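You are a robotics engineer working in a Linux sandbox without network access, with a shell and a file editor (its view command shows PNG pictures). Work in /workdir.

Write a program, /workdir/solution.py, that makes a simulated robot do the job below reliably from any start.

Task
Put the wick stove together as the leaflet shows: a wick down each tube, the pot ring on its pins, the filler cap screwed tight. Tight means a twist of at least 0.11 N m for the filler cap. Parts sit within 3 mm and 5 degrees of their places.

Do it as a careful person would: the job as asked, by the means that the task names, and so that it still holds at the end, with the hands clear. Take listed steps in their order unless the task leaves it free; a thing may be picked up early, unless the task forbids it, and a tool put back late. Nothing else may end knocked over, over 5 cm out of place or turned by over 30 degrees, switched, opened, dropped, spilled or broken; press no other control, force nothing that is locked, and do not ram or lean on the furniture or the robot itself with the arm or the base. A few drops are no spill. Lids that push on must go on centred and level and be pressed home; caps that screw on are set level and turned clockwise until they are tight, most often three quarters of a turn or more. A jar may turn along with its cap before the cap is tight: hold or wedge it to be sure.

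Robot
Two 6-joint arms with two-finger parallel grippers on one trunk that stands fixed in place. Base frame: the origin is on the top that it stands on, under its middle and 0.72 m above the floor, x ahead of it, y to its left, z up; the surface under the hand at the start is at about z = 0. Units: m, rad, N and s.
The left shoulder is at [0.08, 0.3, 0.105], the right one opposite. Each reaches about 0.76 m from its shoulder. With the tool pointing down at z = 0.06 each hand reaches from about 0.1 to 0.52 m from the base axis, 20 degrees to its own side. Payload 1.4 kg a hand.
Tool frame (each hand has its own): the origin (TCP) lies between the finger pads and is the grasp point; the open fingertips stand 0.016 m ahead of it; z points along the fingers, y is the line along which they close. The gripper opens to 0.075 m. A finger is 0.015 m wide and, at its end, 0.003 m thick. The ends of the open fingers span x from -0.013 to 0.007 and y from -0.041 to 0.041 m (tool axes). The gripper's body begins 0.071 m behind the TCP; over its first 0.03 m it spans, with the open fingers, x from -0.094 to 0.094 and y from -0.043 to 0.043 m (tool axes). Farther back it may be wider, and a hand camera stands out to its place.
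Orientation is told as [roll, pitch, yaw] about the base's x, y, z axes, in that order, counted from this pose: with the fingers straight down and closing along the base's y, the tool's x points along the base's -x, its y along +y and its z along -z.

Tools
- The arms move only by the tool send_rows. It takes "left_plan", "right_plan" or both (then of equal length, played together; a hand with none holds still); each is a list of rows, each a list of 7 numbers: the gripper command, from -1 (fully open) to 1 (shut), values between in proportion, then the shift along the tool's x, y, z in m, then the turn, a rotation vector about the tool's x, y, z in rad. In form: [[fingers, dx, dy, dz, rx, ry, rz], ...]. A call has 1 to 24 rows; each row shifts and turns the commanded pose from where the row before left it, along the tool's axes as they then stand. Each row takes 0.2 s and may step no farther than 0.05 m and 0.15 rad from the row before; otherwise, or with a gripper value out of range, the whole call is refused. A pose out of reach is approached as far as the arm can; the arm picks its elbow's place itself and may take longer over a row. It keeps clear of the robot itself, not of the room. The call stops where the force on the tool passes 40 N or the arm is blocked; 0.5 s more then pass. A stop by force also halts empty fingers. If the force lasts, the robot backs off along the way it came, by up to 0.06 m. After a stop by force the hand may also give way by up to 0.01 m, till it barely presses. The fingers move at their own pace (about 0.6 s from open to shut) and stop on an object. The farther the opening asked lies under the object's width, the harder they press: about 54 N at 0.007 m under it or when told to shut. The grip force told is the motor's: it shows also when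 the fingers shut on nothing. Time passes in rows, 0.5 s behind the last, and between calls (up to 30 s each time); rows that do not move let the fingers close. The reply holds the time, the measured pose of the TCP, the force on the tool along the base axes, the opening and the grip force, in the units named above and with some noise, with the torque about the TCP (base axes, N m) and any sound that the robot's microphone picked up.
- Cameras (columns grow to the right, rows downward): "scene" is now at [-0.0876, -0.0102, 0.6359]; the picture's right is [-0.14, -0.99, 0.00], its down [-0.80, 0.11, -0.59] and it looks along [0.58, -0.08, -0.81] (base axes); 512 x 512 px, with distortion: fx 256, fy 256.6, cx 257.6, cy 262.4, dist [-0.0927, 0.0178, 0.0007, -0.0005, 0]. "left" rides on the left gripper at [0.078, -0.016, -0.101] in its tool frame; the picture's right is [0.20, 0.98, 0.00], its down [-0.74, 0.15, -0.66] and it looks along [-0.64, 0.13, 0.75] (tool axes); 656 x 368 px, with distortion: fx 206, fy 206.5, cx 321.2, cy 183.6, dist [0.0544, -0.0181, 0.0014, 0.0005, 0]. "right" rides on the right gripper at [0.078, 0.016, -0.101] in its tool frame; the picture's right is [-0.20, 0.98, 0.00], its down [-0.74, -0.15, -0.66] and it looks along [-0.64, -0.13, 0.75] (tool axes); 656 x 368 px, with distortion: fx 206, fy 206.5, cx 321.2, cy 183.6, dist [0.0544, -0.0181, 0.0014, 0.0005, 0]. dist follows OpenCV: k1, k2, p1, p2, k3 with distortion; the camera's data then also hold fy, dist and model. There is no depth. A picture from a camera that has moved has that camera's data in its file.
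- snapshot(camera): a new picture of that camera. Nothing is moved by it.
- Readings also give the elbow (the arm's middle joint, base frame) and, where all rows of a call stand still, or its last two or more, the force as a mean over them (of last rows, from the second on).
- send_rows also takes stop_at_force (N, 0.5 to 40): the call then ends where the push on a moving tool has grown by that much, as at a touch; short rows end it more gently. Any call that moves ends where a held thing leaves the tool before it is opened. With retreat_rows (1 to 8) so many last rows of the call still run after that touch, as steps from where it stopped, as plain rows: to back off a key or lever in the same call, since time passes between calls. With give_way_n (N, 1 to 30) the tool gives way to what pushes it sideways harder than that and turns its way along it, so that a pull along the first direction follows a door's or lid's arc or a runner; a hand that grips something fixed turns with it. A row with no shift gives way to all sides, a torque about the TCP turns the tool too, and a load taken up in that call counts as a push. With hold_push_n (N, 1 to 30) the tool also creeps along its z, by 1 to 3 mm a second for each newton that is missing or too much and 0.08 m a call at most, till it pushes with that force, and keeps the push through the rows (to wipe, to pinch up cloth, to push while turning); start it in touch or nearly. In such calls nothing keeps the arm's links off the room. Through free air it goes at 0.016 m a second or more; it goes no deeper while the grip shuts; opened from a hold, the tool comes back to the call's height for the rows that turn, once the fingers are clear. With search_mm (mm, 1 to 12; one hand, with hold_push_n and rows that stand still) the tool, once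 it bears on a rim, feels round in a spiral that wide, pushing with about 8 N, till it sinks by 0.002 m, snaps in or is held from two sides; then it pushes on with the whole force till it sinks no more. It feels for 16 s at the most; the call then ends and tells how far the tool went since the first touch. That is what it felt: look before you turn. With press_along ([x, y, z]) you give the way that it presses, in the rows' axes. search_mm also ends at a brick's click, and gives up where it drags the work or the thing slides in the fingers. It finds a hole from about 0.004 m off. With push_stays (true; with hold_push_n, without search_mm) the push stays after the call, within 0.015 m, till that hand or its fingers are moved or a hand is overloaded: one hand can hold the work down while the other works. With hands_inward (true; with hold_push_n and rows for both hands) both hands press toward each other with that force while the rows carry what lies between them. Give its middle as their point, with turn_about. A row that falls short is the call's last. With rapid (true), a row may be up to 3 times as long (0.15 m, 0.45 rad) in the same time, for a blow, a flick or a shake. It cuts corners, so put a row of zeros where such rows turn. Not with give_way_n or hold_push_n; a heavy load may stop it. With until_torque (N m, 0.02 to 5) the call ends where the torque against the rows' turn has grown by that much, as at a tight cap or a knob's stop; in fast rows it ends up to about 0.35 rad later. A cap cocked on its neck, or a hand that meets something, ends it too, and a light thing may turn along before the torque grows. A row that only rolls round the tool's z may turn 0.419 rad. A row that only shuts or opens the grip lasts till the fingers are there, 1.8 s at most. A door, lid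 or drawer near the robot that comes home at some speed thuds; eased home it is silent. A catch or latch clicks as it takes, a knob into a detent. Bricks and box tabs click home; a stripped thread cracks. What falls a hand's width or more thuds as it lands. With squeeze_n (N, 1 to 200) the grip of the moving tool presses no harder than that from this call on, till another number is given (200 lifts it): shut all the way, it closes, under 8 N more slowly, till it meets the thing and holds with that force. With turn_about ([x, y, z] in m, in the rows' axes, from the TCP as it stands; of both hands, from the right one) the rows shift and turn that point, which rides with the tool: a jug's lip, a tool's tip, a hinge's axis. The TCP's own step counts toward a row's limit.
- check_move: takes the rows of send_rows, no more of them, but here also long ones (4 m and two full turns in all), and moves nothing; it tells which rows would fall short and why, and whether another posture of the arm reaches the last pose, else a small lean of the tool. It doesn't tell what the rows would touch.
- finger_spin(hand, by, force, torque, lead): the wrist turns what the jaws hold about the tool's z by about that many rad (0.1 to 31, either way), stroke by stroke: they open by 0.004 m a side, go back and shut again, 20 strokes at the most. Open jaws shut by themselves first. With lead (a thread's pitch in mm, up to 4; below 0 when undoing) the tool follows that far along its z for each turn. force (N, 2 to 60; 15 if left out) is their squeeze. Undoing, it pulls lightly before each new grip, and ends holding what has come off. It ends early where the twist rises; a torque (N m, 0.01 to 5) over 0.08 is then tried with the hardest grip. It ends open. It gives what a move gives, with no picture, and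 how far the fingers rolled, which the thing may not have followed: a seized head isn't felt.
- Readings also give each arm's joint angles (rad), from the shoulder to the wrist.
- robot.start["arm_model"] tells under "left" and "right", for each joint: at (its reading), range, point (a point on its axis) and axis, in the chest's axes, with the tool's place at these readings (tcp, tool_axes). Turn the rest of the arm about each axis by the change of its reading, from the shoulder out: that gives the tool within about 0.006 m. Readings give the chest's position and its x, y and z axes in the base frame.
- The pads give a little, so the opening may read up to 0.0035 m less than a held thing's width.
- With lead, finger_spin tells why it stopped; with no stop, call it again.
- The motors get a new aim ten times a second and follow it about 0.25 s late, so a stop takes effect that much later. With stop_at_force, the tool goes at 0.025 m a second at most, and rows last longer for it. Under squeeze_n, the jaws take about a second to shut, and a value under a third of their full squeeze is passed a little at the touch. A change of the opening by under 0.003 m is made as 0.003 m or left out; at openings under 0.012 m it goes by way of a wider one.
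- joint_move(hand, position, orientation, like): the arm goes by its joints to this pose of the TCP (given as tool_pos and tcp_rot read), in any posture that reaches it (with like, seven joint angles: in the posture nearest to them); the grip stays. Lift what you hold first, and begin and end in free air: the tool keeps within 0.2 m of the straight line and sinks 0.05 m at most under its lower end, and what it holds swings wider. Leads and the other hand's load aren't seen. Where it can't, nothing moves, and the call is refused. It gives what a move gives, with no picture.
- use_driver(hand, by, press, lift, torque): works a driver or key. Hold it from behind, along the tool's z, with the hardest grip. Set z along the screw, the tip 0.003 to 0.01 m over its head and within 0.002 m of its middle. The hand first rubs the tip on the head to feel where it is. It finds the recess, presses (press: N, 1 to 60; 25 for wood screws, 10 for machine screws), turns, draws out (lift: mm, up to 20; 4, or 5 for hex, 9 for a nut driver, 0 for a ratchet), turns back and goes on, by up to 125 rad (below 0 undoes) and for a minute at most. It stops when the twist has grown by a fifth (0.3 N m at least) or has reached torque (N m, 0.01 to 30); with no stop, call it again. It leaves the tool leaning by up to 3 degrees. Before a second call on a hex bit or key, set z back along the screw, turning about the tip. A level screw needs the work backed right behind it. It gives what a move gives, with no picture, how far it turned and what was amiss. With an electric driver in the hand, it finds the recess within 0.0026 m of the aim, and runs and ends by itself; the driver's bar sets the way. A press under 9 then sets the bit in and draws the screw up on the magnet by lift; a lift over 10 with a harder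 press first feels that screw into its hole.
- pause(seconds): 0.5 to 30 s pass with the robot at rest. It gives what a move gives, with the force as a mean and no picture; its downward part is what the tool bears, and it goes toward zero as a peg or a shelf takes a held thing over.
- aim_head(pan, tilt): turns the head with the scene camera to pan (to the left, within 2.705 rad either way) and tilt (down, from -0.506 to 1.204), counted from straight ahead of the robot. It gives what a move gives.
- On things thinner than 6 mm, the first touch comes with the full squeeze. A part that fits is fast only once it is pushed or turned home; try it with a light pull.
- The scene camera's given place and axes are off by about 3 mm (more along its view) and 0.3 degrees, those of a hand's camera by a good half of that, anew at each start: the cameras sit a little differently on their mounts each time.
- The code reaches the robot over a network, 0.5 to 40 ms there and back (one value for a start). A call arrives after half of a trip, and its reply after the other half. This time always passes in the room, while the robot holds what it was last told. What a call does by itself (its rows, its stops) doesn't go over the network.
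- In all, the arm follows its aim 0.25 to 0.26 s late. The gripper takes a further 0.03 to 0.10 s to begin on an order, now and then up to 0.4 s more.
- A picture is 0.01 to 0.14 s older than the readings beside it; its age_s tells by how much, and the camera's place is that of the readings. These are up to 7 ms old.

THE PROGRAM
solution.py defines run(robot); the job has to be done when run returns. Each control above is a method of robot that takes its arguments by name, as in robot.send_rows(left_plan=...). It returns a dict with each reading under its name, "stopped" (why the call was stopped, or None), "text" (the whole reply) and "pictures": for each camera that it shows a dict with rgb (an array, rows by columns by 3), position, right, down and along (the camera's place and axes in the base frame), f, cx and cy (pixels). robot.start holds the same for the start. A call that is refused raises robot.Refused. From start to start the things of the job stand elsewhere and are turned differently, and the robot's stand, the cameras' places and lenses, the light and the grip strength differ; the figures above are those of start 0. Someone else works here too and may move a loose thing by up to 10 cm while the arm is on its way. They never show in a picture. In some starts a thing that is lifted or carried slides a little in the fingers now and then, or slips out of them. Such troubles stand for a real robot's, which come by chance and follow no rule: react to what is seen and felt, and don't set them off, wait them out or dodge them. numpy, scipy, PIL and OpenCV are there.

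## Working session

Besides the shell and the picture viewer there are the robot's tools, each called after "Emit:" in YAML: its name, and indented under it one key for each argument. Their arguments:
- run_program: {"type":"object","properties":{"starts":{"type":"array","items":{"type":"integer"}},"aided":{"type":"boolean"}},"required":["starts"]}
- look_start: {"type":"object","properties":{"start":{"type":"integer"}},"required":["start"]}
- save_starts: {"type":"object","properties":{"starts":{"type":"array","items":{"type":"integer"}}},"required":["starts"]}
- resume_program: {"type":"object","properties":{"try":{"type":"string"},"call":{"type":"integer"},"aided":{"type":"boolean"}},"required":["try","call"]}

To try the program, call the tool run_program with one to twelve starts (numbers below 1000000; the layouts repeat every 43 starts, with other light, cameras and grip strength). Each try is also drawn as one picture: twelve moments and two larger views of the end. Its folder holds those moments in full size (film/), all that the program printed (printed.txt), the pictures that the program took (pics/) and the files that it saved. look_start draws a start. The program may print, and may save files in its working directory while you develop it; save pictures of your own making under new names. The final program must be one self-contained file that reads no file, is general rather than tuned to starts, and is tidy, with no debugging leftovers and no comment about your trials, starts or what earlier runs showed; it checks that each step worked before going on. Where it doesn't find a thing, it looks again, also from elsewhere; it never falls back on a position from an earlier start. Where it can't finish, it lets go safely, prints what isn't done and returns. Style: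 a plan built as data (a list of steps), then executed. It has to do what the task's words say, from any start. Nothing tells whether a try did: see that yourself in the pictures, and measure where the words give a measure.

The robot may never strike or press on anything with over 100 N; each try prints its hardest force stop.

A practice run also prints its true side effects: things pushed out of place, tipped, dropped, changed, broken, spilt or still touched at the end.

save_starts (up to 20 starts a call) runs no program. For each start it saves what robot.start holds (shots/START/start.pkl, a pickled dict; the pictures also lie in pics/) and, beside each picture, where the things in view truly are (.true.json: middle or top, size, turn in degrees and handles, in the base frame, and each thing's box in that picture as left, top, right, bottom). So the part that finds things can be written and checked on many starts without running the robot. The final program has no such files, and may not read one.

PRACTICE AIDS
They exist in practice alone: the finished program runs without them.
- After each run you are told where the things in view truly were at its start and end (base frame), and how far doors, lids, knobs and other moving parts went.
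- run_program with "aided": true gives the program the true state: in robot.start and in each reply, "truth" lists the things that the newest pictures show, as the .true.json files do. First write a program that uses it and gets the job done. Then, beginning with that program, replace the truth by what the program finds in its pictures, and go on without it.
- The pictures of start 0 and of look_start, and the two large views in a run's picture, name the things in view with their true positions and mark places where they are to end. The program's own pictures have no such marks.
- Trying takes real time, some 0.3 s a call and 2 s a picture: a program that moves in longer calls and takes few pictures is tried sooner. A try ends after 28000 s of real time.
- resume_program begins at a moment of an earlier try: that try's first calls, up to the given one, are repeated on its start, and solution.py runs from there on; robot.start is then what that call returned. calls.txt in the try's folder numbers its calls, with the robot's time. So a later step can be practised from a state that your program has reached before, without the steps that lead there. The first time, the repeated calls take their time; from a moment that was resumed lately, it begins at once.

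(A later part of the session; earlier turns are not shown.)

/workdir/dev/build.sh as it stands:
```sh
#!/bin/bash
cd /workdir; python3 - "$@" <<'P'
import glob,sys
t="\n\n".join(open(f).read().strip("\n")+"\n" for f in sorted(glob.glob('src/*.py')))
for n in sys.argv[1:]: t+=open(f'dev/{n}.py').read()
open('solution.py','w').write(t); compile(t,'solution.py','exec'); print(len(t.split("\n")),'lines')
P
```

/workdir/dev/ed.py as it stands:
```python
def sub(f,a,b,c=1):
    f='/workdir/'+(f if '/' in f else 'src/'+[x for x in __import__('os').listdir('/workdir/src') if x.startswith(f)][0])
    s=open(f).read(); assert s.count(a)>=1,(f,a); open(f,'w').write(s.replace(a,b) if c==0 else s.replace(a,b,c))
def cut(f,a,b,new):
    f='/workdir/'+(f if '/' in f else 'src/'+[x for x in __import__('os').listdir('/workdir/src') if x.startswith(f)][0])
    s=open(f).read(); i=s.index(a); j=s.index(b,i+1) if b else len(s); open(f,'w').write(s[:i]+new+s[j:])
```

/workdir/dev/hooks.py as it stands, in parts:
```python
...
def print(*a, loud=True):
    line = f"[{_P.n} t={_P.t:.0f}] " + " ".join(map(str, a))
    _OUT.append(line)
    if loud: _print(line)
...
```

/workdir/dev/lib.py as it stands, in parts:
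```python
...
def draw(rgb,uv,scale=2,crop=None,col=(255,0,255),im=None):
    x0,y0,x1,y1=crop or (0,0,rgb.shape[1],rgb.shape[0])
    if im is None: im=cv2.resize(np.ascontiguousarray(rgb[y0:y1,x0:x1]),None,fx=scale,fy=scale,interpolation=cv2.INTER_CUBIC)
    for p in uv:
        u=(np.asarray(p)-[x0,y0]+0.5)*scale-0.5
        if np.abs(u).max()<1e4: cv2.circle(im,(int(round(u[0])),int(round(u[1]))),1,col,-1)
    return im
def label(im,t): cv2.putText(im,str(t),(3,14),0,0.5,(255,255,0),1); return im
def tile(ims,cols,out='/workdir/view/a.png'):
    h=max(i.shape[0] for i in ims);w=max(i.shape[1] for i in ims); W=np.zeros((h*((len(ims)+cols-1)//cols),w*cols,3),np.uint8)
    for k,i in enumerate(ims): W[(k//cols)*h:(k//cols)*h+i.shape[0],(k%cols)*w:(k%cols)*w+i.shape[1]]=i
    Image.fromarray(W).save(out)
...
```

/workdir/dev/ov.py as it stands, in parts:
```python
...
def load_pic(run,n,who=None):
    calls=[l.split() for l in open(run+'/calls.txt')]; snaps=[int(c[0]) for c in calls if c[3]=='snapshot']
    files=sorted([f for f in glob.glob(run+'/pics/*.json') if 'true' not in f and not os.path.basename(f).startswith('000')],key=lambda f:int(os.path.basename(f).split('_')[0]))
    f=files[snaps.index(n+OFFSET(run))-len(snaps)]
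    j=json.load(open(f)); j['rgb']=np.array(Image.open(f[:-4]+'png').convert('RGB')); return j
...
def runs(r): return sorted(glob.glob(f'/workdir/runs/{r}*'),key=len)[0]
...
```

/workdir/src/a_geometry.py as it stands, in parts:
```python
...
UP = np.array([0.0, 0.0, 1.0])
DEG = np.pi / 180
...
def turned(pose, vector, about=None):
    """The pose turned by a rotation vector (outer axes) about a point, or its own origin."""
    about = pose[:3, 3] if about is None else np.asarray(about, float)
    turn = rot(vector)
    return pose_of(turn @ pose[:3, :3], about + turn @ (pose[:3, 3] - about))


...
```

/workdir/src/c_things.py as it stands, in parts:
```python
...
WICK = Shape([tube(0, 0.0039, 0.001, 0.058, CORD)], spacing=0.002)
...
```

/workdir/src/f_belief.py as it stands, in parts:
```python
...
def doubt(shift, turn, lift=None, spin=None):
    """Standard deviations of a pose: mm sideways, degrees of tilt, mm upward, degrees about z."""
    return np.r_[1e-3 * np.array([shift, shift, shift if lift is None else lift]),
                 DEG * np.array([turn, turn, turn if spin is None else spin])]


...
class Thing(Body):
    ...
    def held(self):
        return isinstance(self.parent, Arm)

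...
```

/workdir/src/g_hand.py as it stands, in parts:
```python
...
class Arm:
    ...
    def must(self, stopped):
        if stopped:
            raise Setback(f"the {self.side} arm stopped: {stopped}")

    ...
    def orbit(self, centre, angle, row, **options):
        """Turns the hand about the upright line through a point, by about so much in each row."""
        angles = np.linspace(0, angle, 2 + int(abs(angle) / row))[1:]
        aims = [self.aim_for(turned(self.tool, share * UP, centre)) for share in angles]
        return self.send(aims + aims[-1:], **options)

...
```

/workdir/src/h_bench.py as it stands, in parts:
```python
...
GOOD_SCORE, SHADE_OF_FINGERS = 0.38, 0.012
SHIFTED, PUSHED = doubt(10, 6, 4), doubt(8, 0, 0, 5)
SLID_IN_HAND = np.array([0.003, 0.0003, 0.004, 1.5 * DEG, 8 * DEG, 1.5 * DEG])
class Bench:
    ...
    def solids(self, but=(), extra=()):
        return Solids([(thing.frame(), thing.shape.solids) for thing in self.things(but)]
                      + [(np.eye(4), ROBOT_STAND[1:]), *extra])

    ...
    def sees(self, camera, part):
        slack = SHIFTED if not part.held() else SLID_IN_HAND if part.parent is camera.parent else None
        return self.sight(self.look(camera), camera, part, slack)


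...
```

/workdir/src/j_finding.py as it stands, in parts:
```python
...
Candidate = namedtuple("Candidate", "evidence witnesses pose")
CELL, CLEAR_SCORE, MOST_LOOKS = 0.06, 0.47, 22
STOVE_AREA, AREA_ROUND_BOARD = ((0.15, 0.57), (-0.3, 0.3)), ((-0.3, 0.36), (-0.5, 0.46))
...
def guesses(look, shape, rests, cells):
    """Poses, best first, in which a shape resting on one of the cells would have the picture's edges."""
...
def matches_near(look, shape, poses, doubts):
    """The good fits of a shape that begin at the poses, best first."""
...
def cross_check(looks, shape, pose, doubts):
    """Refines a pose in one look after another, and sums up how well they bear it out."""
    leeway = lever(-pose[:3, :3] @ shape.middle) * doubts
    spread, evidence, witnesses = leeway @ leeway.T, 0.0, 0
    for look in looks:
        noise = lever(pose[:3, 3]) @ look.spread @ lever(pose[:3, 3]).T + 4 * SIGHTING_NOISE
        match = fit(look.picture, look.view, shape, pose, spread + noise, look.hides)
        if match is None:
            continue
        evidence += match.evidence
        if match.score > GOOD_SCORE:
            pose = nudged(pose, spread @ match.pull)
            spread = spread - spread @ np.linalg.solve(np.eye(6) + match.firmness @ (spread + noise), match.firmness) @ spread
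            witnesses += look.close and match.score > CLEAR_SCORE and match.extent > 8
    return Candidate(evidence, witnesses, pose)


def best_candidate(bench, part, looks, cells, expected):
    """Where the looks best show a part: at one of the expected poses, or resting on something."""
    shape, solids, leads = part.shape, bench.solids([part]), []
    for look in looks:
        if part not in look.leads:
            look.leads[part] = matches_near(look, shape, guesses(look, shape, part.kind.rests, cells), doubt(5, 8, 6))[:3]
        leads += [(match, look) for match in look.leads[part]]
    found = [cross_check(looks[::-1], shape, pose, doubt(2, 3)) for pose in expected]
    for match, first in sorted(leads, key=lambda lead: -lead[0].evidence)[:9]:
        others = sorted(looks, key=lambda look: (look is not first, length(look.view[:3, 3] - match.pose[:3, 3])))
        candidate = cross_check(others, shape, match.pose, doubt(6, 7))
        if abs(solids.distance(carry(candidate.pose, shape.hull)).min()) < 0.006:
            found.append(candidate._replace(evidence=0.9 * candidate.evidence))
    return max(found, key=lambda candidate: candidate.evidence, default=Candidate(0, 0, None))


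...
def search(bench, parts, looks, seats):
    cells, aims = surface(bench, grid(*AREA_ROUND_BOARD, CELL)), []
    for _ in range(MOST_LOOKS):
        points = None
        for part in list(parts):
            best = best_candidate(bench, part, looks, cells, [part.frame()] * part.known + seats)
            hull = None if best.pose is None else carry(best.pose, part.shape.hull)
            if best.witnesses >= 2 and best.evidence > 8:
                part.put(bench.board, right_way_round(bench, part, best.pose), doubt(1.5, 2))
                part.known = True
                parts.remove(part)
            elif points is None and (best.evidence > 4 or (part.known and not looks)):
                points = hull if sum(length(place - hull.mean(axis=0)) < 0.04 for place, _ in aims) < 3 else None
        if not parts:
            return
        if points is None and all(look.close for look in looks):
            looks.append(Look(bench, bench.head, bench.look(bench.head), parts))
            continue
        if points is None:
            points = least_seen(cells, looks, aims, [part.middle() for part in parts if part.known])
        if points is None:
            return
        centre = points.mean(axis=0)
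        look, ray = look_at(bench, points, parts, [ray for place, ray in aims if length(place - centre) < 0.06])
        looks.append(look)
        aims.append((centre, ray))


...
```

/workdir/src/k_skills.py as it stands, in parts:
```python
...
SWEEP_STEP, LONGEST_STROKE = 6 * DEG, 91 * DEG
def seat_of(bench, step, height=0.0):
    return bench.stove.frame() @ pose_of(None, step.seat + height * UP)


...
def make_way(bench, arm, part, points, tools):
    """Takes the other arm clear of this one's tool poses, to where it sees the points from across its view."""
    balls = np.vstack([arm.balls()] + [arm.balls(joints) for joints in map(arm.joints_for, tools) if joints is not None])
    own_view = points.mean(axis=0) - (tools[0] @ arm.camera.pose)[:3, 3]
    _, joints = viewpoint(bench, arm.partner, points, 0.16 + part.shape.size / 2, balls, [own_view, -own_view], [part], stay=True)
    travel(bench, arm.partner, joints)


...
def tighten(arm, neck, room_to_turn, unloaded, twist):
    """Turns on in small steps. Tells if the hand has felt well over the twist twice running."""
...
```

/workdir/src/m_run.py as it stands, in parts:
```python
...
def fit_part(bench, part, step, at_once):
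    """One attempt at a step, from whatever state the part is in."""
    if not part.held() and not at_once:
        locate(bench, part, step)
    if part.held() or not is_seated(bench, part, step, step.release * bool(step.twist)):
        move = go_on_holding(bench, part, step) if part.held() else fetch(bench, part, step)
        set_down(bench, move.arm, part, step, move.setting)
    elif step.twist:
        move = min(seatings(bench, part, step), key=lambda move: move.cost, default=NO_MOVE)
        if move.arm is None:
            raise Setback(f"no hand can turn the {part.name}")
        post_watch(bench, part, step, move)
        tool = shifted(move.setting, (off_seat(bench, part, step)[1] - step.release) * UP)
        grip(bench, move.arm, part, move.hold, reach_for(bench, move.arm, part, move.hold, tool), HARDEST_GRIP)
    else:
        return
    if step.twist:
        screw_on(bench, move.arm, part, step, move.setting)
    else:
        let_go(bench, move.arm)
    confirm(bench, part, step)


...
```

```bash
cd /workdir; cat src/k_skills.py; cat dev/hooks.py; cat dev/tr.sh dev/ed.py
```

```text
# ======================================================================================
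# Choosing how a part is moved: straight to its seat, or by way of a free place on the board.
# ======================================================================================

Move = namedtuple("Move", "cost arm hold taking setting")
NO_MOVE = Move(np.inf, None, None, None, None)
SWEEP_STEP, LONGEST_STROKE = 6 * DEG, 91 * DEG


def seat_of(bench, step, height=0.0):
    return bench.stove.frame() @ pose_of(None, step.seat + height * UP)


def rise_over(shape, frame, tool):
    return max(0.048, carry(frame, shape.hull)[:, 2].max() - tool[2, 3] + 0.04)


def widest_sweep(room, frame, hold):
    """The tool pose at which the longest free clockwise stroke about a frame's axis begins, and its angle."""
    best, run = (None, 0.0), 0
    tools = [frame @ pose_of(rot_z(spin)) @ hold.pose for spin in np.arange(0, 2 * np.pi, SWEEP_STEP)]
    free = [joints is not None and room.clearance(joints, hold.grip.opening) > 0.006
            for joints in (room.arm.joints_for(tool, 0.1) for tool in tools)]
    for tool, is_free in zip(tools * 2, free * 2):
        run = run + 1 if is_free else 0
        if best[1] < (run - 1) * SWEEP_STEP <= LONGEST_STROKE:
            best = tool, (run - 1) * SWEEP_STEP
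    return best


def setting_stance(room, bench, part, step, hold):
    seat = seat_of(bench, step, step.release)
    if not step.twist:
        return best_stance(room, seat, part.shape, hold, step.rise - step.release)
    tool, sweep = widest_sweep(room, seat, hold)
    fits = sweep > LONGEST_STROKE / 3 and room.arm.joints_for(above(tool, step.rise)) is not None
    return Stance(2 * LONGEST_STROKE / sweep, tool) if fits else NO_STANCE


def taking_stance(room, frame, shape, hold):
    return best_stance(room, frame, shape, hold, rise_over(shape, frame, frame @ hold.pose))


def seatings(bench, part, step):
    """The arms and holds, best first, with which a part can be put on its seat."""
    moves = []
    for arm in bench.arms:
        room = Room(bench, arm, [part], NO_BALLS)
        for hold in holds_on(arm, part):
            setting = setting_stance(room, bench, part, step, hold)
            if setting.cost < np.inf:
                moves.append(Move(hold.cost + setting.cost, arm, hold, None, setting.tool))
    return sorted(moves, key=lambda move: move.cost)


def best_move(bench, part, frame, moves):
    """The best of the seatings that can also take the part at a frame."""
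    best, rooms = NO_MOVE, {arm: Room(bench, arm, [part], NO_BALLS) for arm in bench.arms}
    for move in moves:
        if move.cost + 0.6 < best.cost:
            taking = taking_stance(rooms[move.arm], frame, part.shape, move.hold)
            if move.cost + taking.cost < best.cost:
                best = move._replace(cost=move.cost + taking.cost, taking=taking.tool)
    return best


def places_aside(bench, part):
    """Frames in which a part would rest steadily on a free place of the board."""
    others = bench.solids([part, bench.board], [(bench.board.frame(), BOARD.solids[1:-1])])
    spots = carry(bench.board.frame(), grid(*[(part.shape.size - half, half - part.shape.size) for half in BOARD_HALF], 0.035))
    spots = spots[others.distance(spots + 0.01 * UP) > part.shape.size + 0.015]
    upright = [axes for axes in part.kind.rests if axes[2, 2] > 0.999][:1]
    lying = tipped(90, 12) if any(abs(axes[2, 2]) < 0.001 for axes in part.kind.rests) else []
    return [[resting(part.shape, axes, spot) for spot in RANDOM.permutation(spots)[:30]] for axes in upright + lying]


def best_detour(bench, part, takings, moves):
    """The move, by one of the takings, to a free place from which the part is best brought on to its seat."""
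    best, rooms = NO_MOVE, {arm: Room(bench, arm, [part], NO_BALLS) for arm in bench.arms}
    for frames in places_aside(bench, part):
        for frame in frames[:30 if tilt_of(frames[0]) < 0.1 else 8]:
            stances = [(move, best_stance(rooms[move.arm], shifted(frame, 0.001 * UP), part.shape, move.hold, 0.05)) for move in takings]
            move, stance = min(stances, key=lambda pair: pair[0].cost + pair[1].cost, default=(NO_MOVE, NO_STANCE))
            cost = move.cost + stance.cost + 0.3 * tilt_of(frame)
            if cost + 1.5 < best.cost:
                cost += min(best_move(bench, part, frame, moves).cost, 20)
                if cost < best.cost:
                    best = move._replace(cost=cost, setting=stance.tool)
    return best


def takings_of(bench, part):
    """The best few ways in which either hand can take a part where it is."""
    moves = []
    for arm in bench.arms:
        room = Room(bench, arm, [part], NO_BALLS)
        for hold in holds_on(arm, part):
            taking = taking_stance(room, part.frame(), part.shape, hold)
            if taking.cost < np.inf:
                moves.append(Move(hold.grip.cost + taking.cost, arm, hold, taking.tool, None))
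    return sorted(moves, key=lambda move: move.cost)[:6]


# ======================================================================================
# Skills: taking a part, seating it, screwing it on.
# ======================================================================================

GUIDING_DEPTH, MOST_STROKES, HARDEST_GRIP = 0.018, 16, 200


def make_way(bench, arm, part, points, tools):
    """Takes the other arm clear of this one's tool poses, to where it sees the points from across its view."""
    balls = np.vstack([arm.balls()] + [arm.balls(joints) for joints in map(arm.joints_for, tools) if joints is not None])
    own_view = points.mean(axis=0) - (tools[0] @ arm.camera.pose)[:3, 3]
    _, joints = viewpoint(bench, arm.partner, points, 0.16 + part.shape.size / 2, balls, [own_view, -own_view], [part], stay=True)
    travel(bench, arm.partner, joints)


def post_watch(bench, part, step, move):
    """Has the other hand watch the place where the part comes down on its seat."""
    points = carry(seat_of(bench, step, step.entry + 0.008), part.shape.hull[part.shape.hull[:, 2] < 0.02])
    tools = [above(move.setting, height) for height in np.linspace(0, step.rise - step.release, 3)]
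    make_way(bench, move.arm, part, points, tools + [above(move.taking, height) for height in (0, 0.05) if move.taking is not None])


def grip(bench, arm, part, hold, grasp, squeeze):
    """Shuts the fingers on a part, with the tool at a pose in the part's frame."""
    arm.settle(part.frame() @ grasp, 0.001)
    arm.hold = hold
    arm.shut(squeeze)
    if not arm.grips():
        let_go(bench, arm)
        raise Setback(f"the fingers missed the {part.name}")


def centre_between_pads(bench, arm, part, grasp):
    """Learns that the gripped faces of a part lie flat between the fingers."""
    pinch = arm.hold.grip.ahead * UP
    held = part.pose @ grasp
    slopes = np.zeros((6, len(bench.belief.spread)))
    slopes[:, part.slot] = lever(pinch - part.pose[:3, 3])
    step = np.r_[pinch - carry(held, pinch), -rot_vector(held[:3, :3])]
    bench.belief.insist(slopes, step, np.array([1, 0.0002, 1, 1 * DEG, 1, 1 * DEG]))


def reach_for(bench, arm, part, hold, tool):
    """Brings the open fingers down round a part, looking on the way. Gives the tool pose in the part's frame."""
    rise, grasp = rise_over(part.shape, part.frame(), tool), inverse(part.frame()) @ tool
    arm.open(hold.grip.opening)
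    travel(bench, arm, arm.joints_for(above(tool, rise)))
    for height in (0.6 * rise, 0.0):
        if not bench.sees(arm.camera, part) or length(gap(tool, part.frame() @ grasp)[:3]) > 0.008:
            raise Setback(f"the {part.name} isn't where it was")
        arm.glide(above(part.frame() @ grasp, height))
    return grasp


def take(bench, part, move):
    arm, rise = move.arm, rise_over(part.shape, part.frame(), move.taking)
    grasp = reach_for(bench, arm, part, move.hold, move.taking)
    grip(bench, arm, part, move.hold, grasp, part.kind.squeeze)
    arm.load = part
    part.ride(arm)
    part.loosen(doubt(1, 1))
    centre_between_pads(bench, arm, part, grasp)
    arm.glide(above(arm.tool, rise))
    part.loosen(0.15 * SLID_IN_HAND)
    bench.sees(arm.camera, part)


def release(bench, arm):
    if arm.load:
        arm.load.ride(bench.stove)
    arm.load = None
    arm.open(arm.hold.grip.opening)


def let_go(bench, arm):
    release(bench, arm)
    arm.glide(above(arm.tool, 0.045))


def tool_for(part, frame, like):
    """The tool pose that puts a held part at a frame, spun about its axis to be most like a given one."""
    axes = frame[:3, :3].T @ like[:3, :3] @ part.pose[:3, :3]
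    spin = np.arctan2(axes[1, 0] - axes[0, 1], axes[0, 0] + axes[1, 1])
    if part.shape.folds:
        spin -= wrapped(spin, 2 * np.pi / part.shape.folds)
    return frame @ pose_of(rot_z(spin)) @ inverse(part.pose)


def hold_now(arm):
    return arm.hold._replace(pose=inverse(arm.load.pose))


def lay_down(bench, arm, setting):
    """Puts what a hand holds on the board, with the tool at about a pose."""
    part = arm.load
    frame = setting @ inverse(arm.hold.pose)
    park(bench, arm.partner)
    travel(bench, arm, arm.joints_for(above(tool_for(part, frame, setting), 0.05)))
    for height in (0.012, -0.002):
        bench.sees(arm.camera, part)
        arm.glide(above(tool_for(part, frame, setting), height), 0.006)
    let_go(bench, arm)
    part.put(bench.board, part.frame(), doubt(3, 4))


def put_aside(bench, arm, moves=()):
    arm.hold = hold_now(arm)
    move = best_detour(bench, arm.load, [Move(0, arm, arm.hold, None, None)], moves)
    if move.arm is None:
        raise Setback(f"there is no place to put the {arm.load.name} down")
    lay_down(bench, arm, move.setting)


def off_seat(bench, part, step):
    """How far the part is from its seat: sideways, upward, and in tilt."""
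    pose = inverse(seat_of(bench, step)) @ part.frame()
    return length(pose[:2, 3]), pose[2, 3], tilt_of(pose)


def watch(bench, arm, part):
    part.loosen(doubt(0.1, 0.2))
    if not arm.grips() or not any([bench.sees(hand.camera, part) for hand in (arm, arm.partner)]):
        raise Setback(f"the {part.name} isn't to be seen in the hand")


def set_down(bench, arm, part, step, setting):
    """Lowers a held part into its seat, lining it up by both hands' cameras."""
    def tool_at_height(height):
        return tool_for(part, seat_of(bench, step, height), setting)

    def line_up():
        for _ in range(4):
            watch(bench, arm, part)
            if off_seat(bench, part, step)[0] < 0.001:
                return
            arm.settle(tool_at_height(step.entry + 0.004), 0.0006, part.pose[:3, 3])

    def goes_in():
        for height in ([step.entry - 0.008] if step.entry > GUIDING_DEPTH else []) + [step.release]:
            for _ in range(2):
                if off_seat(bench, part, step)[1] > height + 0.001:
                    arm.glide(tool_at_height(height or -0.002), 0.005)
            if off_seat(bench, part, step)[1] > height + 0.003:
                return off_seat(bench, part, step)[1] < step.entry - GUIDING_DEPTH
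        return True

    travel(bench, arm, arm.joints_for(tool_at_height(step.rise)))
    part.loosen(0.1 * SLID_IN_HAND)
    heights = [height for height in (step.entry + 0.06, step.entry + 0.025) if height < step.rise - 0.015]
    for height in heights + [step.entry + 0.009, step.entry + 0.004]:
        watch(bench, arm, part)
        arm.glide(tool_at_height(height), 0.008)
    for _ in range(3):
        line_up()
        free = arm.aim
        if goes_in():
            return
        arm.send([shifted(free, 0.003 * UP)] * 3)
        part.loosen(SLID_IN_HAND)
    raise Setback(f"the {part.name} doesn't go into its seat")


def tighten(arm, neck, room_to_turn, unloaded, twist):
    """Turns on in small steps. Tells if the hand has felt well over the twist twice running."""
    felt = [0.0]
    while len(felt) * 3 * DEG < room_to_turn and min(felt[-2:]) < 2.5 * twist:
        arm.must(arm.orbit(neck, -3 * DEG, 1.6 * DEG))
        felt.append(arm.twist - unloaded)
    print(f"twist on the cap: {max(felt):.2f} N m")
    return max(map(min, felt, felt[1:]), default=0) > 1.7 * twist


def screw_on(bench, arm, cap, step, start):
    """Turns a cap that stands on the neck clockwise, stroke by stroke from a tool pose, till it is tight."""
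    hold, unloaded = arm.hold, arm.twist
    _, sweep = widest_sweep(Room(bench, arm, [cap], NO_BALLS), seat_of(bench, step, step.release), hold)
    grasp = inverse(seat_of(bench, step, step.release)) @ start
    for _ in range(MOST_STROKES):
        neck, begin = seat_of(bench, step)[:3, 3], arm.tool
        arm.glide(shifted(arm.tool, -0.003 * UP))
        stopped = arm.orbit(neck, -sweep, 4.5 * DEG, until_torque=1.4 * step.twist)
        done = -gap(begin, arm.tool)[5]
        if stopped and arm.load:
            arm.orbit(neck, done + 0.1, 4.5 * DEG)
            raise Setback("the cap is cocked on its thread")
        tight = stopped and done < sweep / 2 and tighten(arm, neck, sweep - done, unloaded, step.twist)
        release(bench, arm)
        if tight:
            return let_go(bench, arm)
        arm.must(arm.orbit(neck, -gap(begin, arm.tool)[5], 6 * DEG))
        height = np.clip(off_seat(bench, cap, step)[1], 0, step.release)
        cap.put(bench.stove, seat_of(bench, step, height), doubt(0.5, 1, 1, 0))
        unloaded = arm.twist
        if not bench.sees(arm.camera, cap):
            raise Setback("the cap isn't on its neck")
        grip(bench, arm, cap, hold, grasp, HARDEST_GRIP)
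    raise Setback("the cap doesn't get tight")


# ------------------------------------------------------------------ dev hooks
import pickle as _pk, time as _time, traceback as _tb
np.set_printoptions(precision=4, suppress=True, linewidth=220)
_LOG = []
_OUT = []
_print = print
def print(*a, loud=True):
    line = f"[{_P.n} t={_P.t:.0f}] " + " ".join(map(str, a))
    _OUT.append(line)
    if loud: _print(line)
def _note(*a): print(*a, loud=False)
def _mm(d): return f"{(np.asarray(d[:3])*1000).round(1)} {(np.asarray(d[3:])/DEG).round(1)}"
class _P:
    n = 0; t = 0; truth = None; last = None; bench = None
    def __init__(s, robot): s.robot = robot; s.start = robot.start; s.Refused = robot.Refused; _P.truth = robot.start.get("truth")
    def __getattr__(s, name):
        def call(**k):
            _P.n += 1
            r = getattr(s.robot, name)(**k)
            _P.t = r.get("time", _P.t)
            if r.get("truth"): _P.truth = r["truth"]
            if name != "snapshot":
                _P.last = r
                hs = [h for h in SIDES if h + "_plan" in k or k.get("hand") == h]
                for h in hs:
                    _note(f"   {name} {h} rows={len(k.get(h+'_plan',()))} p={np.array(r[h+'_tool_pos'])} F={r[h+'_force']} T={r[h+'_wrist_torque']} w={r[h+'_gripper_width']} g={r[h+'_gripper_force']}",
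                          {a: b for a, b in k.items() if 'plan' not in a} or "", r["stopped"] or "", [l for l in r["text"].split("\n") if not l.startswith(("time", "left_", "right_", "chest", "head", "left joints", "right joints"))] or "")
            return r
        return call
_sight = Bench.sight
def _sight_logged(bench, picture, camera, thing, *a, **k):
    before = thing.frame(); cam0 = camera.frame(); _FITS.clear()
    res = _sight(bench, picture, camera, thing, *a, **k)
    rel = gap(inverse(cam0) @ before, inverse(camera.frame()) @ thing.frame())
    who = "scene" if camera is bench.head else camera.parent.side
    _note(f"      see {who} {thing.name}: {res} " + " ".join(f"{m.score:.2f}/{m.extent:.0f}" for m in _FITS[:4] if m) + f" moved {length(rel[:3])*1000:.1f}mm {length(rel[3:])/DEG:.1f}deg")
    if _P.truth and res and thing.kind:
        m = thing.middle() + (thing.frame()[:3, :3] @ [0, 0.009, 0] if thing.name == "pot ring" else 0)
        os = [o for o in _P.truth if thing.name in o["name"]]; tank = [o for o in _P.truth if o["name"] == "stove tank"]
        if os:
            o = min(os, key=lambda o: length(m - o["centre"])); off = carry(bench.stove.frame(), [0, -0.021, 0.096]) - tank[0]["centre"] if tank else 0
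            _OUT[-1] += f" | err {((m - o['centre'] - off) * 1000).round(1)} tilt {tilt_of(thing.frame())/DEG:.0f}/{o['tilt']} z {o['foot_top_z']}"
    _LOG.append(dict(n=_P.n, who=who, cam=camera.frame(), name=thing.name, frame=thing.frame(), before=camera.frame() @ inverse(cam0) @ before, res=res,
                     all=[(t.name, t.frame()) for t in bench.things()], balls=np.vstack([a.balls() for a in bench.arms]).astype(np.float32), truth=_P.truth))
    return res
Bench.sight = _sight_logged
_FITS = []
_fit = fit
def fit(*a, **k):
    m = _fit(*a, **k); _FITS.append(m); return m
def _traced(name):
    f = globals()[name]
    def g(*a, **k):
        _note(f"> {name}", *[getattr(x, "name", getattr(x, "side", "")) for x in a]); t = _time.process_time()
        try: return f(*a, **k)
        finally: _note(f"< {name} cpu {_time.process_time()-t:.1f}s")
    globals()[name] = g
for _n in "take set_down let_go post_watch fit_part survey screw_on find lay_down put_aside recover confirm park".split():
    if _n in globals(): _traced(_n)
_off = off_seat
def off_seat(bench, part, step):
    r = _off(bench, part, step); _note(f"      off_seat {part.name}: side {r[0]*1000:.1f} up {r[1]*1000:.1f} tilt {r[2]/DEG:.1f}"); return r
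_init = Bench.__init__
def _init2(s, robot): _init(s, robot); _P.bench = s
Bench.__init__ = _init2
_run = run
def run(robot):
    try:
        _run(_P(robot))
    except BaseException:
        print(_tb.format_exc())
    finally:
        b = _P.bench
        for a in b.arms: _note(a.side, "errors", _mm(a.errors[:6]), (a.errors[6:12] / DEG).round(2), "cam", a.camera.pose[:3, 3])
        for t in b.things(): _note(t.name, _mm(gap(b.stove.frame(), t.frame())))
        print("finished; cpu", round(_time.process_time()))
        _pk.dump(_LOG, open("log.pkl", "wb")); open("trace.txt", "w").write("\n".join(_OUT))

_bc = best_candidate
def best_candidate(bench, part, looks, *a):
    c = _bc(bench, part, looks, *a)
    if c.pose is not None: _note(f"      candidate {part.name}: ev {c.evidence:.0f} wit {c.witnesses} at {carry(c.pose, part.shape.middle).round(3)} tilt {tilt_of(c.pose)/DEG:.0f} looks {len(looks)}")
    return c
_take = take
def take(bench, part, move):
    _note(f"  move {part.name} {move.arm.side} cost {move.cost:.1f} lean {np.arctan2(move.hold.pose[0,2],-move.hold.pose[2,2])/DEG:.0f} grip {move.hold.grip.point} from {part.middle().round(3)} tilt {tilt_of(part.frame())/DEG:.0f}")
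    return _take(bench, part, move)
#!/bin/bash
# tr.sh RUN FROM TO [pattern to drop]
awk -v a=$2 -v b=$3 '{n=substr($1,2)+0; if(n>=a && n<=b) print}' /workdir/runs/$1*/trace.txt | grep -vE "${4:-board|see .* stove|^\S+ \S+ <}" | sed -E 's/ +/ /g; s/send_rows //; s/ T=\[[^]]*\]//' | cut -c1-${W:-190}
def sub(f,a,b,c=1):
    f='/workdir/'+(f if '/' in f else 'src/'+[x for x in __import__('os').listdir('/workdir/src') if x.startswith(f)][0])
    s=open(f).read(); assert s.count(a)>=1,(f,a); open(f,'w').write(s.replace(a,b) if c==0 else s.replace(a,b,c))
def cut(f,a,b,new):
    f='/workdir/'+(f if '/' in f else 'src/'+[x for x in __import__('os').listdir('/workdir/src') if x.startswith(f)][0])
    s=open(f).read(); i=s.index(a); j=s.index(b,i+1) if b else len(s); open(f,'w').write(s[:i]+new+s[j:])
```

```bash
cd /workdir; dev/tr.sh 021_start5 160 182 | head -70; ls runs | tail -5
```

```text
[160 t=266] see left wick: True 0.82/36 0.81/37 moved 0.1mm 0.1deg | err [0.2 1.2 1.9] tilt 0/1 z [0.108, 0.166]
[161 t=266] see right wick: True 0.47/31 moved 0.1mm 0.0deg | err [0.2 1.2 1.9] tilt 0/1 z [0.108, 0.166]
[162 t=268] left rows=3 p=[ 0.3095 -0.0722 0.1785] F=[0.6, 0.0, -0.7] w=0.0068 g=45.5 
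[163 t=268] see left wick: True 0.79/36 0.69/29 moved 0.1mm 0.1deg | err [0. 1.3 2.1] tilt 0/1 z [0.109, 0.168]
[164 t=268] see right wick: True 0.47/32 moved 0.2mm 0.0deg | err [0.1 1.3 1.9] tilt 0/1 z [0.109, 0.168]
[164 t=268] off_seat wick: side 0.3 up 45.5 tilt 0.1
[164 t=268] off_seat wick: side 0.3 up 45.5 tilt 0.1
[165 t=270] left rows=5 p=[ 0.309 -0.0724 0.166 ] F=[2.0, -2.1, 0.2] w=0.0068 g=45.7 
[165 t=270] off_seat wick: side 0.4 up 33.0 tilt 0.1
[165 t=270] off_seat wick: side 0.4 up 33.0 tilt 0.1
[165 t=270] off_seat wick: side 0.4 up 33.0 tilt 0.1
[166 t=272] left rows=7 p=[ 0.3091 -0.0729 0.1428] F=[0.8, -1.8, 0.0] w=0.0068 g=45.4 
[166 t=272] off_seat wick: side 0.9 up 9.8 tilt 0.3
[167 t=273] left rows=3 p=[ 0.309 -0.0724 0.1423] F=[1.1, -0.5, 0.4] w=0.0068 g=45.7 
[167 t=273] off_seat wick: side 0.3 up 9.4 tilt 0.2
[167 t=273] > let_go left
[168 t=274] left rows=2 p=[ 0.3095 -0.0727 0.1428] F=[-0.7, 0.0, -0.6] w=0.0201 g=0.1 
[169 t=276] left rows=6 p=[ 0.3095 -0.0722 0.1882] F=[-1.2, 1.0, -1.4] w=0.0201 g=0.2 
[169 t=276] > confirm wick wick
[170 t=276] see left wick: True 0.90/17 0.90/19 moved 0.4mm 0.2deg | err [-0.2 0.1 0.1] tilt 0/0 z [0.065, 0.123]
[171 t=276] see right wick: True 0.39/16 0.56/19 moved 19.2mm 2.9deg | err [-20.1 4.7 2.7] tilt 3/0 z [0.065, 0.123]
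[171 t=276] off_seat wick: side 19.2 up 2.2 tilt 2.9
[171 t=276] > find 
[171 t=276] candidate wick: ev 0 wit 0 at [ 0.299 -0.058 0.097] tilt 3 looks 0
[172 t=279] left rows=7 p=[ 0.2818 -0.0133 0.2335] F=[-0.9, 0.5, -0.9] w=0.0201 g=0.1 
[173 t=279] candidate wick: ev 10 wit 1 at [ 0.353 -0.055 0.114] tilt 83 looks 1
[174 t=284] right rows=14 p=[ 0.3687 -0.1478 0.1658] F=[0.1, -0.1, 0.0] w=0.0751 g=0.1 
[175 t=284] candidate wick: ev 18 wit 2 at [0.32 0.015 0.114] tilt 98 looks 2
[175 t=284] off_seat wick: side 94.9 up 45.1 tilt 81.6
[175 t=284] setback: the wick doesn't sit in its place
[175 t=284] > recover 
[176 t=287] left rows=2 p=[ 0.2817 -0.0134 0.2337] F=[0.5, 0.9, 0.3] w=0.0201 g=0.0 
[177 t=287] > fit_part wick wick
[177 t=287] > find 
[177 t=287] candidate wick: ev 0 wit 0 at [0.32 0.015 0.114] tilt 82 looks 0
[178 t=291] left rows=10 p=[0.2551 0.0015 0.1983] F=[-1.9, 1.8, -0.9] w=0.0201 g=0.1 
[179 t=291] candidate wick: ev 7 wit 1 at [ 0.351 -0.052 0.117] tilt 75 looks 1
[180 t=295] left rows=12 p=[ 0.3589 -0.0403 0.2509] F=[-2.4, -0.3, -1.1] w=0.0201 g=0.1 
[181 t=295] candidate wick: ev 27 wit 2 at [ 0.536 -0.091 0.017] tilt 95 looks 2
[181 t=295] off_seat wick: side 218.7 up -50.6 tilt 85.1
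[181 t=295] setback: no hand can take the wick
[181 t=295] > recover 
[182 t=298] left rows=2 p=[ 0.359 -0.0403 0.251 ] F=[-1.0, 0.3, -0.4] w=0.0201 g=0.0 
020_start36
020_start39
020_start6
021_start12
021_start5
```

View /workdir/start0/pics/000_scene.png

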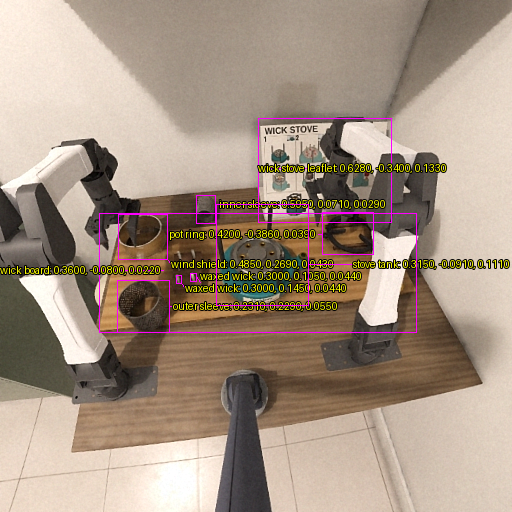

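```bash
cd /workdir/dev; cat ov.py | head -60; RAW=1 C=3 O=420 S=90 python3 ov.py 021_start5 wick 170 171 173 175 179 181 2>&1 | tail -3; ls ../runs/021_start5 ../runs/021_start5/pics | head -30
```

```text
"""ov.py RUN name n1 n2 ... : overlays of logged sightings (cyan before, magenta after). name '*' = all sighted in that picture"""
from lib import *
import os
def shape_of(name): return {'stove':STOVE,'board':BOARD}.get(name) or KINDS[name].shape
def load_pic(run,n,who=None):
    calls=[l.split() for l in open(run+'/calls.txt')]; snaps=[int(c[0]) for c in calls if c[3]=='snapshot']
    files=sorted([f for f in glob.glob(run+'/pics/*.json') if 'true' not in f and not os.path.basename(f).startswith('000')],key=lambda f:int(os.path.basename(f).split('_')[0]))
    f=files[snaps.index(n+OFFSET(run))-len(snaps)]
    j=json.load(open(f)); j['rgb']=np.array(Image.open(f[:-4]+'png').convert('RGB')); return j
def OFFSET(run): return int(os.environ.get('OFF',0))
def runs(r): return sorted(glob.glob(f'/workdir/runs/{r}*'),key=len)[0]
def hides_of(l):
    eye=l['cam'][:3,3]; b=l['balls']; b=b[np.linalg.norm(b[:,:3]-eye,axis=1)>b[:,3]+0.015]+[0,0,0,0.0015]
    S=Solids([(f,shape_of(n).solids) for n,f in l['all'] if not (n==l['name'] and np.abs(f-l['frame']).max()<1e-9)]+[(np.eye(4),ROBOT_STAND[1:])])
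    return lambda P:(S.entry(eye,P)<1)|balls_hide(b,eye,P)
if __name__=='__main__':
    run=runs(sys.argv[1]); L=pickle.load(open(run+'/log.pkl','rb')); name=sys.argv[2]; ims=[]
    size=int(os.environ.get('S',110)); ns=list(map(int,sys.argv[3:])); out=int(os.environ.get('O',440)); raw=os.environ.get('RAW')
    for n in ns:
        ls=[l for l in L if l['n']==n and (name=='*' or name in l['name'])]
        if not ls: print('none at',n); continue
        shot=load_pic(run,n,ls[0]['who']); pic=Picture(shot); im=None
        uvs=[[pic.trace(l['cam'],shape_of(l['name']),l[k],hides_of(l)).pixels for l in ls] for k in ('before','frame')]
        a,b=(np.vstack(u) for u in uvs)
        crop=around(b if len(b) else np.array([[328,184.]]),size,shot['rgb'].shape) if size<368 else None; sc=out/size if crop else 1.5
        if raw: ims.append(label(draw(shot['rgb'],[],sc,crop),n))
        im=draw(shot['rgb'],a,sc,crop,(0,255,255)); im=draw(shot['rgb'],b,sc,crop,im=im); ims.append(label(im,f"{n} {ls[0]['who']} {ls[-1]['res']}"))
    tile(ims,min(len(ims),int(os.environ.get('C',3))))
none at 175
none at 179
none at 181
../runs/021_start5:
calls.txt
film
film.png
log.pkl
pics
printed.txt
solution.py
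trace.txt

../runs/021_start5/pics:
000_left.json
000_left.png
000_right.json
000_right.png
000_scene.json
000_scene.png
003_scene.json
003_scene.png
006_left.json
006_left.png
008_left.json
008_left.png
011_left.json
011_left.png
013_left.json
013_left.png
017_right.json
017_right.png
020_right.json
```

```bash
cd /workdir/dev; cat lib.py; cat > pic.py <<'E'
"""pic.py RUN n1 n2 ...: the raw pictures of these calls"""
from ov import *
run=runs(sys.argv[1]); ims=[label(draw(load_pic(run,int(n))['rgb'],[],float(os.environ.get('Z',1)),None),n) for n in sys.argv[2:]]
tile(ims,min(len(ims),int(os.environ.get('C',2))))
E
python3 pic.py 021_start5 173 175 179 181
```

```text
import glob,sys,pickle,json,time
for f in sorted(glob.glob('/workdir/src/*.py')): exec(compile(open(f).read(),f,'exec'))
from PIL import Image
np.set_printoptions(precision=4,suppress=True,linewidth=220)
def draw(rgb,uv,scale=2,crop=None,col=(255,0,255),im=None):
    x0,y0,x1,y1=crop or (0,0,rgb.shape[1],rgb.shape[0])
    if im is None: im=cv2.resize(np.ascontiguousarray(rgb[y0:y1,x0:x1]),None,fx=scale,fy=scale,interpolation=cv2.INTER_CUBIC)
    for p in uv:
        u=(np.asarray(p)-[x0,y0]+0.5)*scale-0.5
        if np.abs(u).max()<1e4: cv2.circle(im,(int(round(u[0])),int(round(u[1]))),1,col,-1)
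    return im
def label(im,t): cv2.putText(im,str(t),(3,14),0,0.5,(255,255,0),1); return im
def tile(ims,cols,out='/workdir/view/a.png'):
    h=max(i.shape[0] for i in ims);w=max(i.shape[1] for i in ims); W=np.zeros((h*((len(ims)+cols-1)//cols),w*cols,3),np.uint8)
    for k,i in enumerate(ims): W[(k//cols)*h:(k//cols)*h+i.shape[0],(k%cols)*w:(k%cols)*w+i.shape[1]]=i
    Image.fromarray(W).save(out)
def mm(d): return f"{(d[:3]*1000).round(1)} {(d[3:]/DEG).round(2)}"
def around(uv,size,shape):
    c=(np.nanmin(uv,0)+np.nanmax(uv,0))/2; x=int(np.clip(c[0]-size/2,0,shape[1]-size)); y=int(np.clip(c[1]-size/2,0,shape[0]-size)); return (x,y,x+size,y+size)
```

View /workdir/view/a.png

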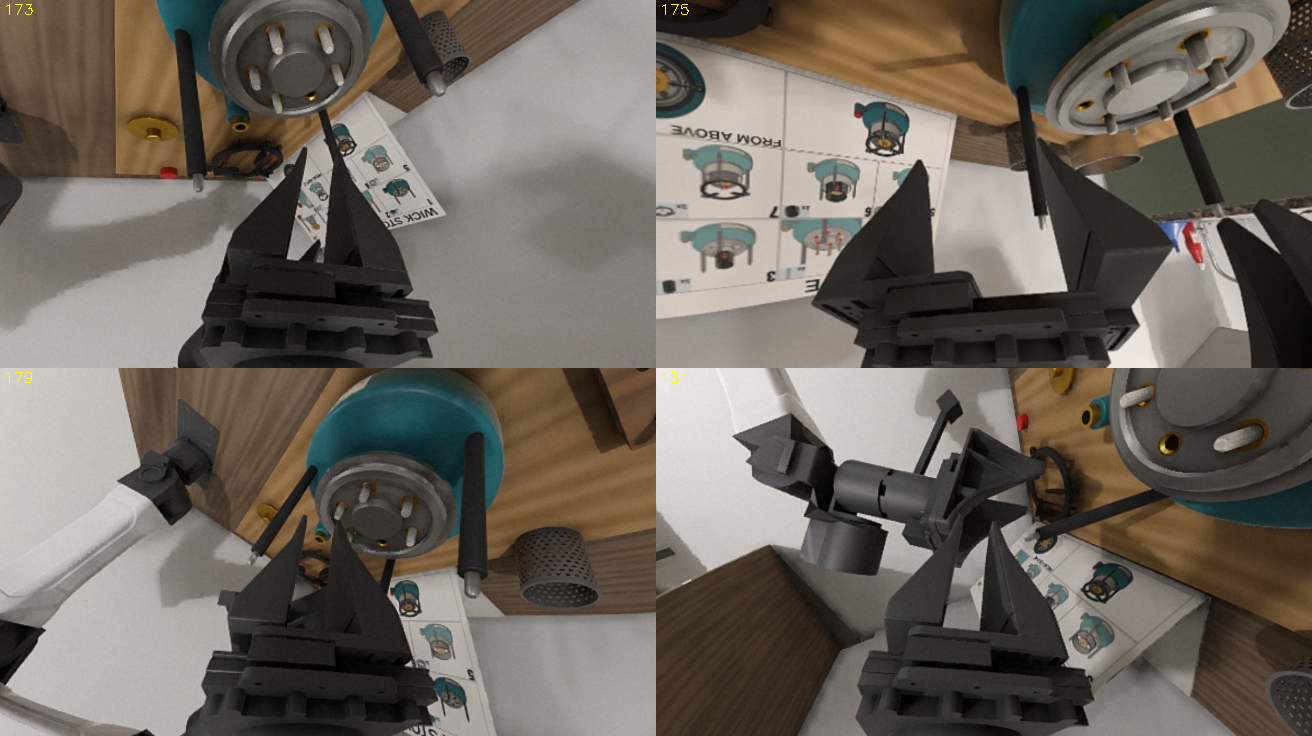

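```bash
cd /workdir; grep -n "screw_on" runs/021_start12/trace.txt | head; awk '/> screw_on/,/< screw_on/' runs/021_start12/trace.txt | grep send_rows | tail -22 | sed -E 's/ +/ /g; s/send_rows //; s/ p=\[[^]]*\]//' | cut -c1-200
```

```text
1122:[458 t=751] > screw_on  right filler cap filler cap 
1263:[565 t=925] < screw_on cpu 3.7s
[543 t=893] right rows=3 F=[-1.0, -0.4, -0.6] T=[0.05, -0.03, 0.01] w=0.0454 g=0.1 
[544 t=894] right rows=3 F=[4.4, 0.3, 0.6] T=[-0.02, 0.05, 0.0] w=0.0456 g=0.2 
[545 t=895] right rows=3 F=[1.2, 0.7, -0.3] T=[-0.03, 0.06, 0.0] w=0.0456 g=0.0 
[546 t=896] right rows=4 F=[0.0, -0.4, -0.4] T=[-0.05, 0.06, 0.03] w=0.0298 g=56.9 {'squeeze_n': 200} 
[547 t=898] right rows=3 F=[1.9, 1.6, 1.1] T=[-0.16, 0.22, 0.03] w=0.0296 g=56.4 
[548 t=902] right rows=22 F=[2.5, 1.0, -0.3] T=[0.0, 0.13, 0.05] w=0.0296 g=57.1 {'until_torque': 0.154} ['right hand out of reach, approached as far as the arm can: row 18 (row 18: the arm would meet
[549 t=903] right rows=2 F=[0.3, -1.1, 0.4] T=[0.07, 0.05, 0.05] w=0.0454 g=0.1 
[550 t=906] right rows=14 F=[-1.5, -3.0, -1.9] T=[0.15, 0.07, -0.06] w=0.0456 g=0.0 
[552 t=907] right rows=3 F=[-1.7, -1.1, -0.6] T=[0.02, -0.02, -0.02] w=0.0456 g=0.0 
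[553 t=908] right rows=3 F=[-0.9, -0.5, -1.6] T=[0.0, -0.02, -0.02] w=0.0456 g=0.0 
[554 t=910] right rows=3 F=[-1.8, 0.3, -2.0] T=[0.0, 0.01, -0.02] w=0.0456 g=0.1 
[555 t=911] right rows=3 F=[0.0, -1.2, -0.5] T=[-0.07, 0.01, -0.03] w=0.0456 g=0.0 
[556 t=912] right rows=4 F=[-0.3, -0.1, 0.1] T=[-0.01, 0.05, 0.06] w=0.0294 g=56.7 {'squeeze_n': 200} 
[557 t=913] right rows=3 F=[0.7, 0.0, 0.9] T=[-0.14, 0.13, 0.01] w=0.0294 g=56.6 
[558 t=917] right rows=22 F=[-0.7, -0.6, -0.8] T=[0.11, 0.06, -0.05] w=0.0294 g=57.2 {'until_torque': 0.154} stopped in row 10 (right hand): the torque grew by the amount asked; the commanded pose is 
[559 t=918] right rows=3 F=[1.8, 0.1, 0.8] T=[0.0, 0.01, 0.15] w=0.0294 g=57.0 
[560 t=919] right rows=3 F=[2.3, -0.3, 0.8] T=[-0.03, 0.11, 0.2] w=0.0294 g=57.3 
[561 t=920] right rows=3 F=[2.0, -0.1, -0.7] T=[0.02, 0.1, 0.32] w=0.0294 g=57.2 
[562 t=921] right rows=3 F=[4.1, -1.1, -0.1] T=[0.05, 0.46, 0.57] w=0.0298 g=57.4 
[563 t=922] right rows=2 F=[1.1, 0.3, 0.1] T=[0.0, 0.0, 0.08] w=0.0458 g=0.0 
[564 t=923] right rows=2 F=[0.7, 0.2, -0.4] T=[-0.03, -0.02, 0.03] w=0.0458 g=0.0 
[565 t=925] right rows=6 F=[0.0, 0.7, -0.6] T=[-0.04, -0.03, 0.05] w=0.0458 g=0.1 
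```

```bash
cd /workdir; grep -n "^\[548\|^\[558" runs/021_start12/trace.txt | cut -c1-900; awk '/> screw_on/,/< screw_on/' runs/021_start12/trace.txt | grep -c "out of reach";  awk '/> screw_on/,/< screw_on/' runs/021_start12/trace.txt | grep "see.*stove\|see.*cap" | cut -c1-160 | tail -24; grep -c "out of reach" runs/021_start12/trace.txt
```

```text
1239:[548 t=902]    send_rows right rows=22 p=[ 0.3076 -0.0484  0.0936] F=[2.5, 1.0, -0.3] T=[0.0, 0.13, 0.05] w=0.0296 g=57.1 {'until_torque': 0.154}  ['right hand out of reach, approached as far as the arm can: row 18 (row 18: the arm would meet the other arm; short by 0.001 m and 0.07 rad)']
1252:[558 t=917]    send_rows right rows=22 p=[ 0.3099 -0.0493  0.0932] F=[-0.7, -0.6, -0.8] T=[0.11, 0.06, -0.05] w=0.0294 g=57.2 {'until_torque': 0.154} stopped in row 10 (right hand): the torque grew by the amount asked; the commanded pose is now the measured one ['stopped in row 10 (right hand): the torque grew by the amount asked; the commanded pose is now the measured one']
9
[463 t=764]       see right stove: True 0.57/241 0.57/241 moved 1.4mm 0.2deg
[463 t=764]       see right filler cap: True 0.88/46 0.91/45 moved 3.2mm 1.7deg | err [-0.4  0.5 -0. ] tilt 2/0 z [0.079, 0.096]
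[473 t=780]       see right stove: True 0.62/187 0.60/186 moved 3.6mm 0.5deg
[473 t=780]       see right filler cap: True 0.80/42 0.82/41 moved 0.4mm 0.4deg | err [ 0.9  0.3 -0. ] tilt 0/0 z [0.078, 0.095]
[483 t=796]       see right stove: True 0.61/188 0.61/190 moved 3.2mm 0.3deg
[483 t=796]       see right filler cap: True 0.81/41 0.85/40 moved 1.7mm 0.7deg | err [-0.3  0.1  0.6] tilt 1/0 z [0.078, 0.095]
[493 t=813]       see right stove: True 0.64/223 0.66/223 moved 2.5mm 0.4deg
[493 t=813]       see right filler cap: True 0.78/40 0.84/39 moved 1.8mm 0.4deg | err [ 1.4 -0.1  1.2] tilt 0/0 z [0.077, 0.094]
[503 t=829]       see right stove: True 0.64/186 0.64/187 moved 2.0mm 0.3deg
[503 t=829]       see right filler cap: True 0.82/42 0.87/41 moved 1.1mm 0.3deg | err [1.6 0.  0.7] tilt 0/0 z [0.076, 0.093]
[513 t=844]       see right stove: True 0.65/222 0.67/222 moved 1.5mm 0.5deg
[513 t=844]       see right filler cap: True 0.74/41 0.83/39 moved 3.5mm 0.7deg | err [-1.1  1.1  0.4] tilt 1/0 z [0.076, 0.093]
[523 t=860]       see right stove: True 0.62/215 0.63/218 moved 0.8mm 0.4deg
[523 t=860]       see right filler cap: True 0.71/44 0.78/40 moved 1.4mm 0.6deg | err [1.7 1.  0.6] tilt 1/0 z [0.075, 0.092]
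[533 t=877]       see right stove: True 0.66/215 0.68/214 moved 1.3mm 0.4deg
[533 t=877]       see right filler cap: True 0.81/48 0.81/48 moved 1.4mm 0.3deg | err [1.4 0.  1.1] tilt 0/0 z [0.075, 0.092]
[542 t=891]       see right stove: True 0.64/228 0.65/227 moved 1.1mm 0.4deg
[542 t=891]       see right filler cap: True 0.84/47 0.85/48 moved 1.4mm 0.6deg | err [1.1 0.1 0.4] tilt 1/0 z [0.074, 0.091]
[551 t=906]       see right stove: True 0.67/221 0.67/221 moved 0.9mm 0.2deg
[551 t=906]       see right filler cap: True 0.82/46 0.80/39 moved 1.3mm 0.3deg | err [0.9 0.2 0.7] tilt 0/0 z [0.073, 0.09]
9
```

```bash
cd /workdir/dev; cat > e1.py <<'E'
from ed import *
sub('h_','SHIFTED, PUSHED = doubt(10, 6, 4), doubt(8, 0, 0, 5)','SHIFTED, UNSETTLED, PUSHED = doubt(10, 6, 4), doubt(1.5, 3, 5), doubt(8, 0, 0, 5)')
sub('h_','''        slack = SHIFTED if not part.held() else SLID_IN_HAND if part.parent is camera.parent else None
''','''        if part.held():
            slack = SLID_IN_HAND if part.parent is camera.parent else None
        else:
            slack = UNSETTLED if part.parent is self.stove or part.shape is WICK else SHIFTED
''')
sub('j_','''            witnesses += look.close and match.score > CLEAR_SCORE and match.extent > 8''',
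'''            witnesses += look.close and match.score > CLEAR_SCORE + 2 / match.extent''')
sub('j_','CELL, CLEAR_SCORE, MOST_LOOKS = 0.06, 0.47, 22','CELL, CLEAR_SCORE, MOST_LOOKS = 0.06, 0.45, 22')
cut('j_','    shape, solids, leads = part.shape','    for match, first in sorted(leads','''    shape, solids, leads = part.shape, bench.solids([part]), []
    found = [cross_check(looks[::-1], shape, pose, doubt(2, 3)) for pose in expected]
    borne_out = [candidate for candidate in found if candidate.witnesses >= (1 if len(looks) < 3 else 2)]
    if borne_out:
        return max(borne_out, key=lambda candidate: candidate.evidence)
    for look in looks:
        if part not in look.leads:
            look.leads[part] = matches_near(look, shape, guesses(look, shape, part.kind.rests, cells), doubt(5, 8, 6))[:3]
        leads += [(match, look) for match in look.leads[part]]
''')
sub('j_','elif points is None and (best.evidence > 4 or (part.known and not looks)):','elif points is None and (best.evidence > 4 or best.witnesses or (part.known and not looks)):')
sub('k_','''    make_way(bench, move.arm, part, points, tools +''','''    if step.twist:
        tools += [turned(move.setting, -angle * UP, seat_of(bench, step)[:3, 3]) for angle in np.linspace(0, LONGEST_STROKE, 6)]
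    make_way(bench, move.arm, part, points, tools +''')
cut('k_','def tighten','def screw_on','''def tighten(arm, neck, room_to_turn, unloaded, twist):
    """Turns on in small steps. Tells if the hand has felt so much more than the twist that friction can't explain it."""
    felt = [0.0]
    while len(felt) * 2.5 * DEG < room_to_turn and felt[-1] < 3 * twist:
        arm.must(arm.orbit(neck, -2.5 * DEG, 1.3 * DEG))
        felt.append(arm.twist - unloaded)
    print(f"twist on the cap: {max(felt):.2f} N m")
    return felt[-1] >= 3 * twist


''')
E
python3 e1.py; ./build.sh hooks
```

```text
1945 lines
```

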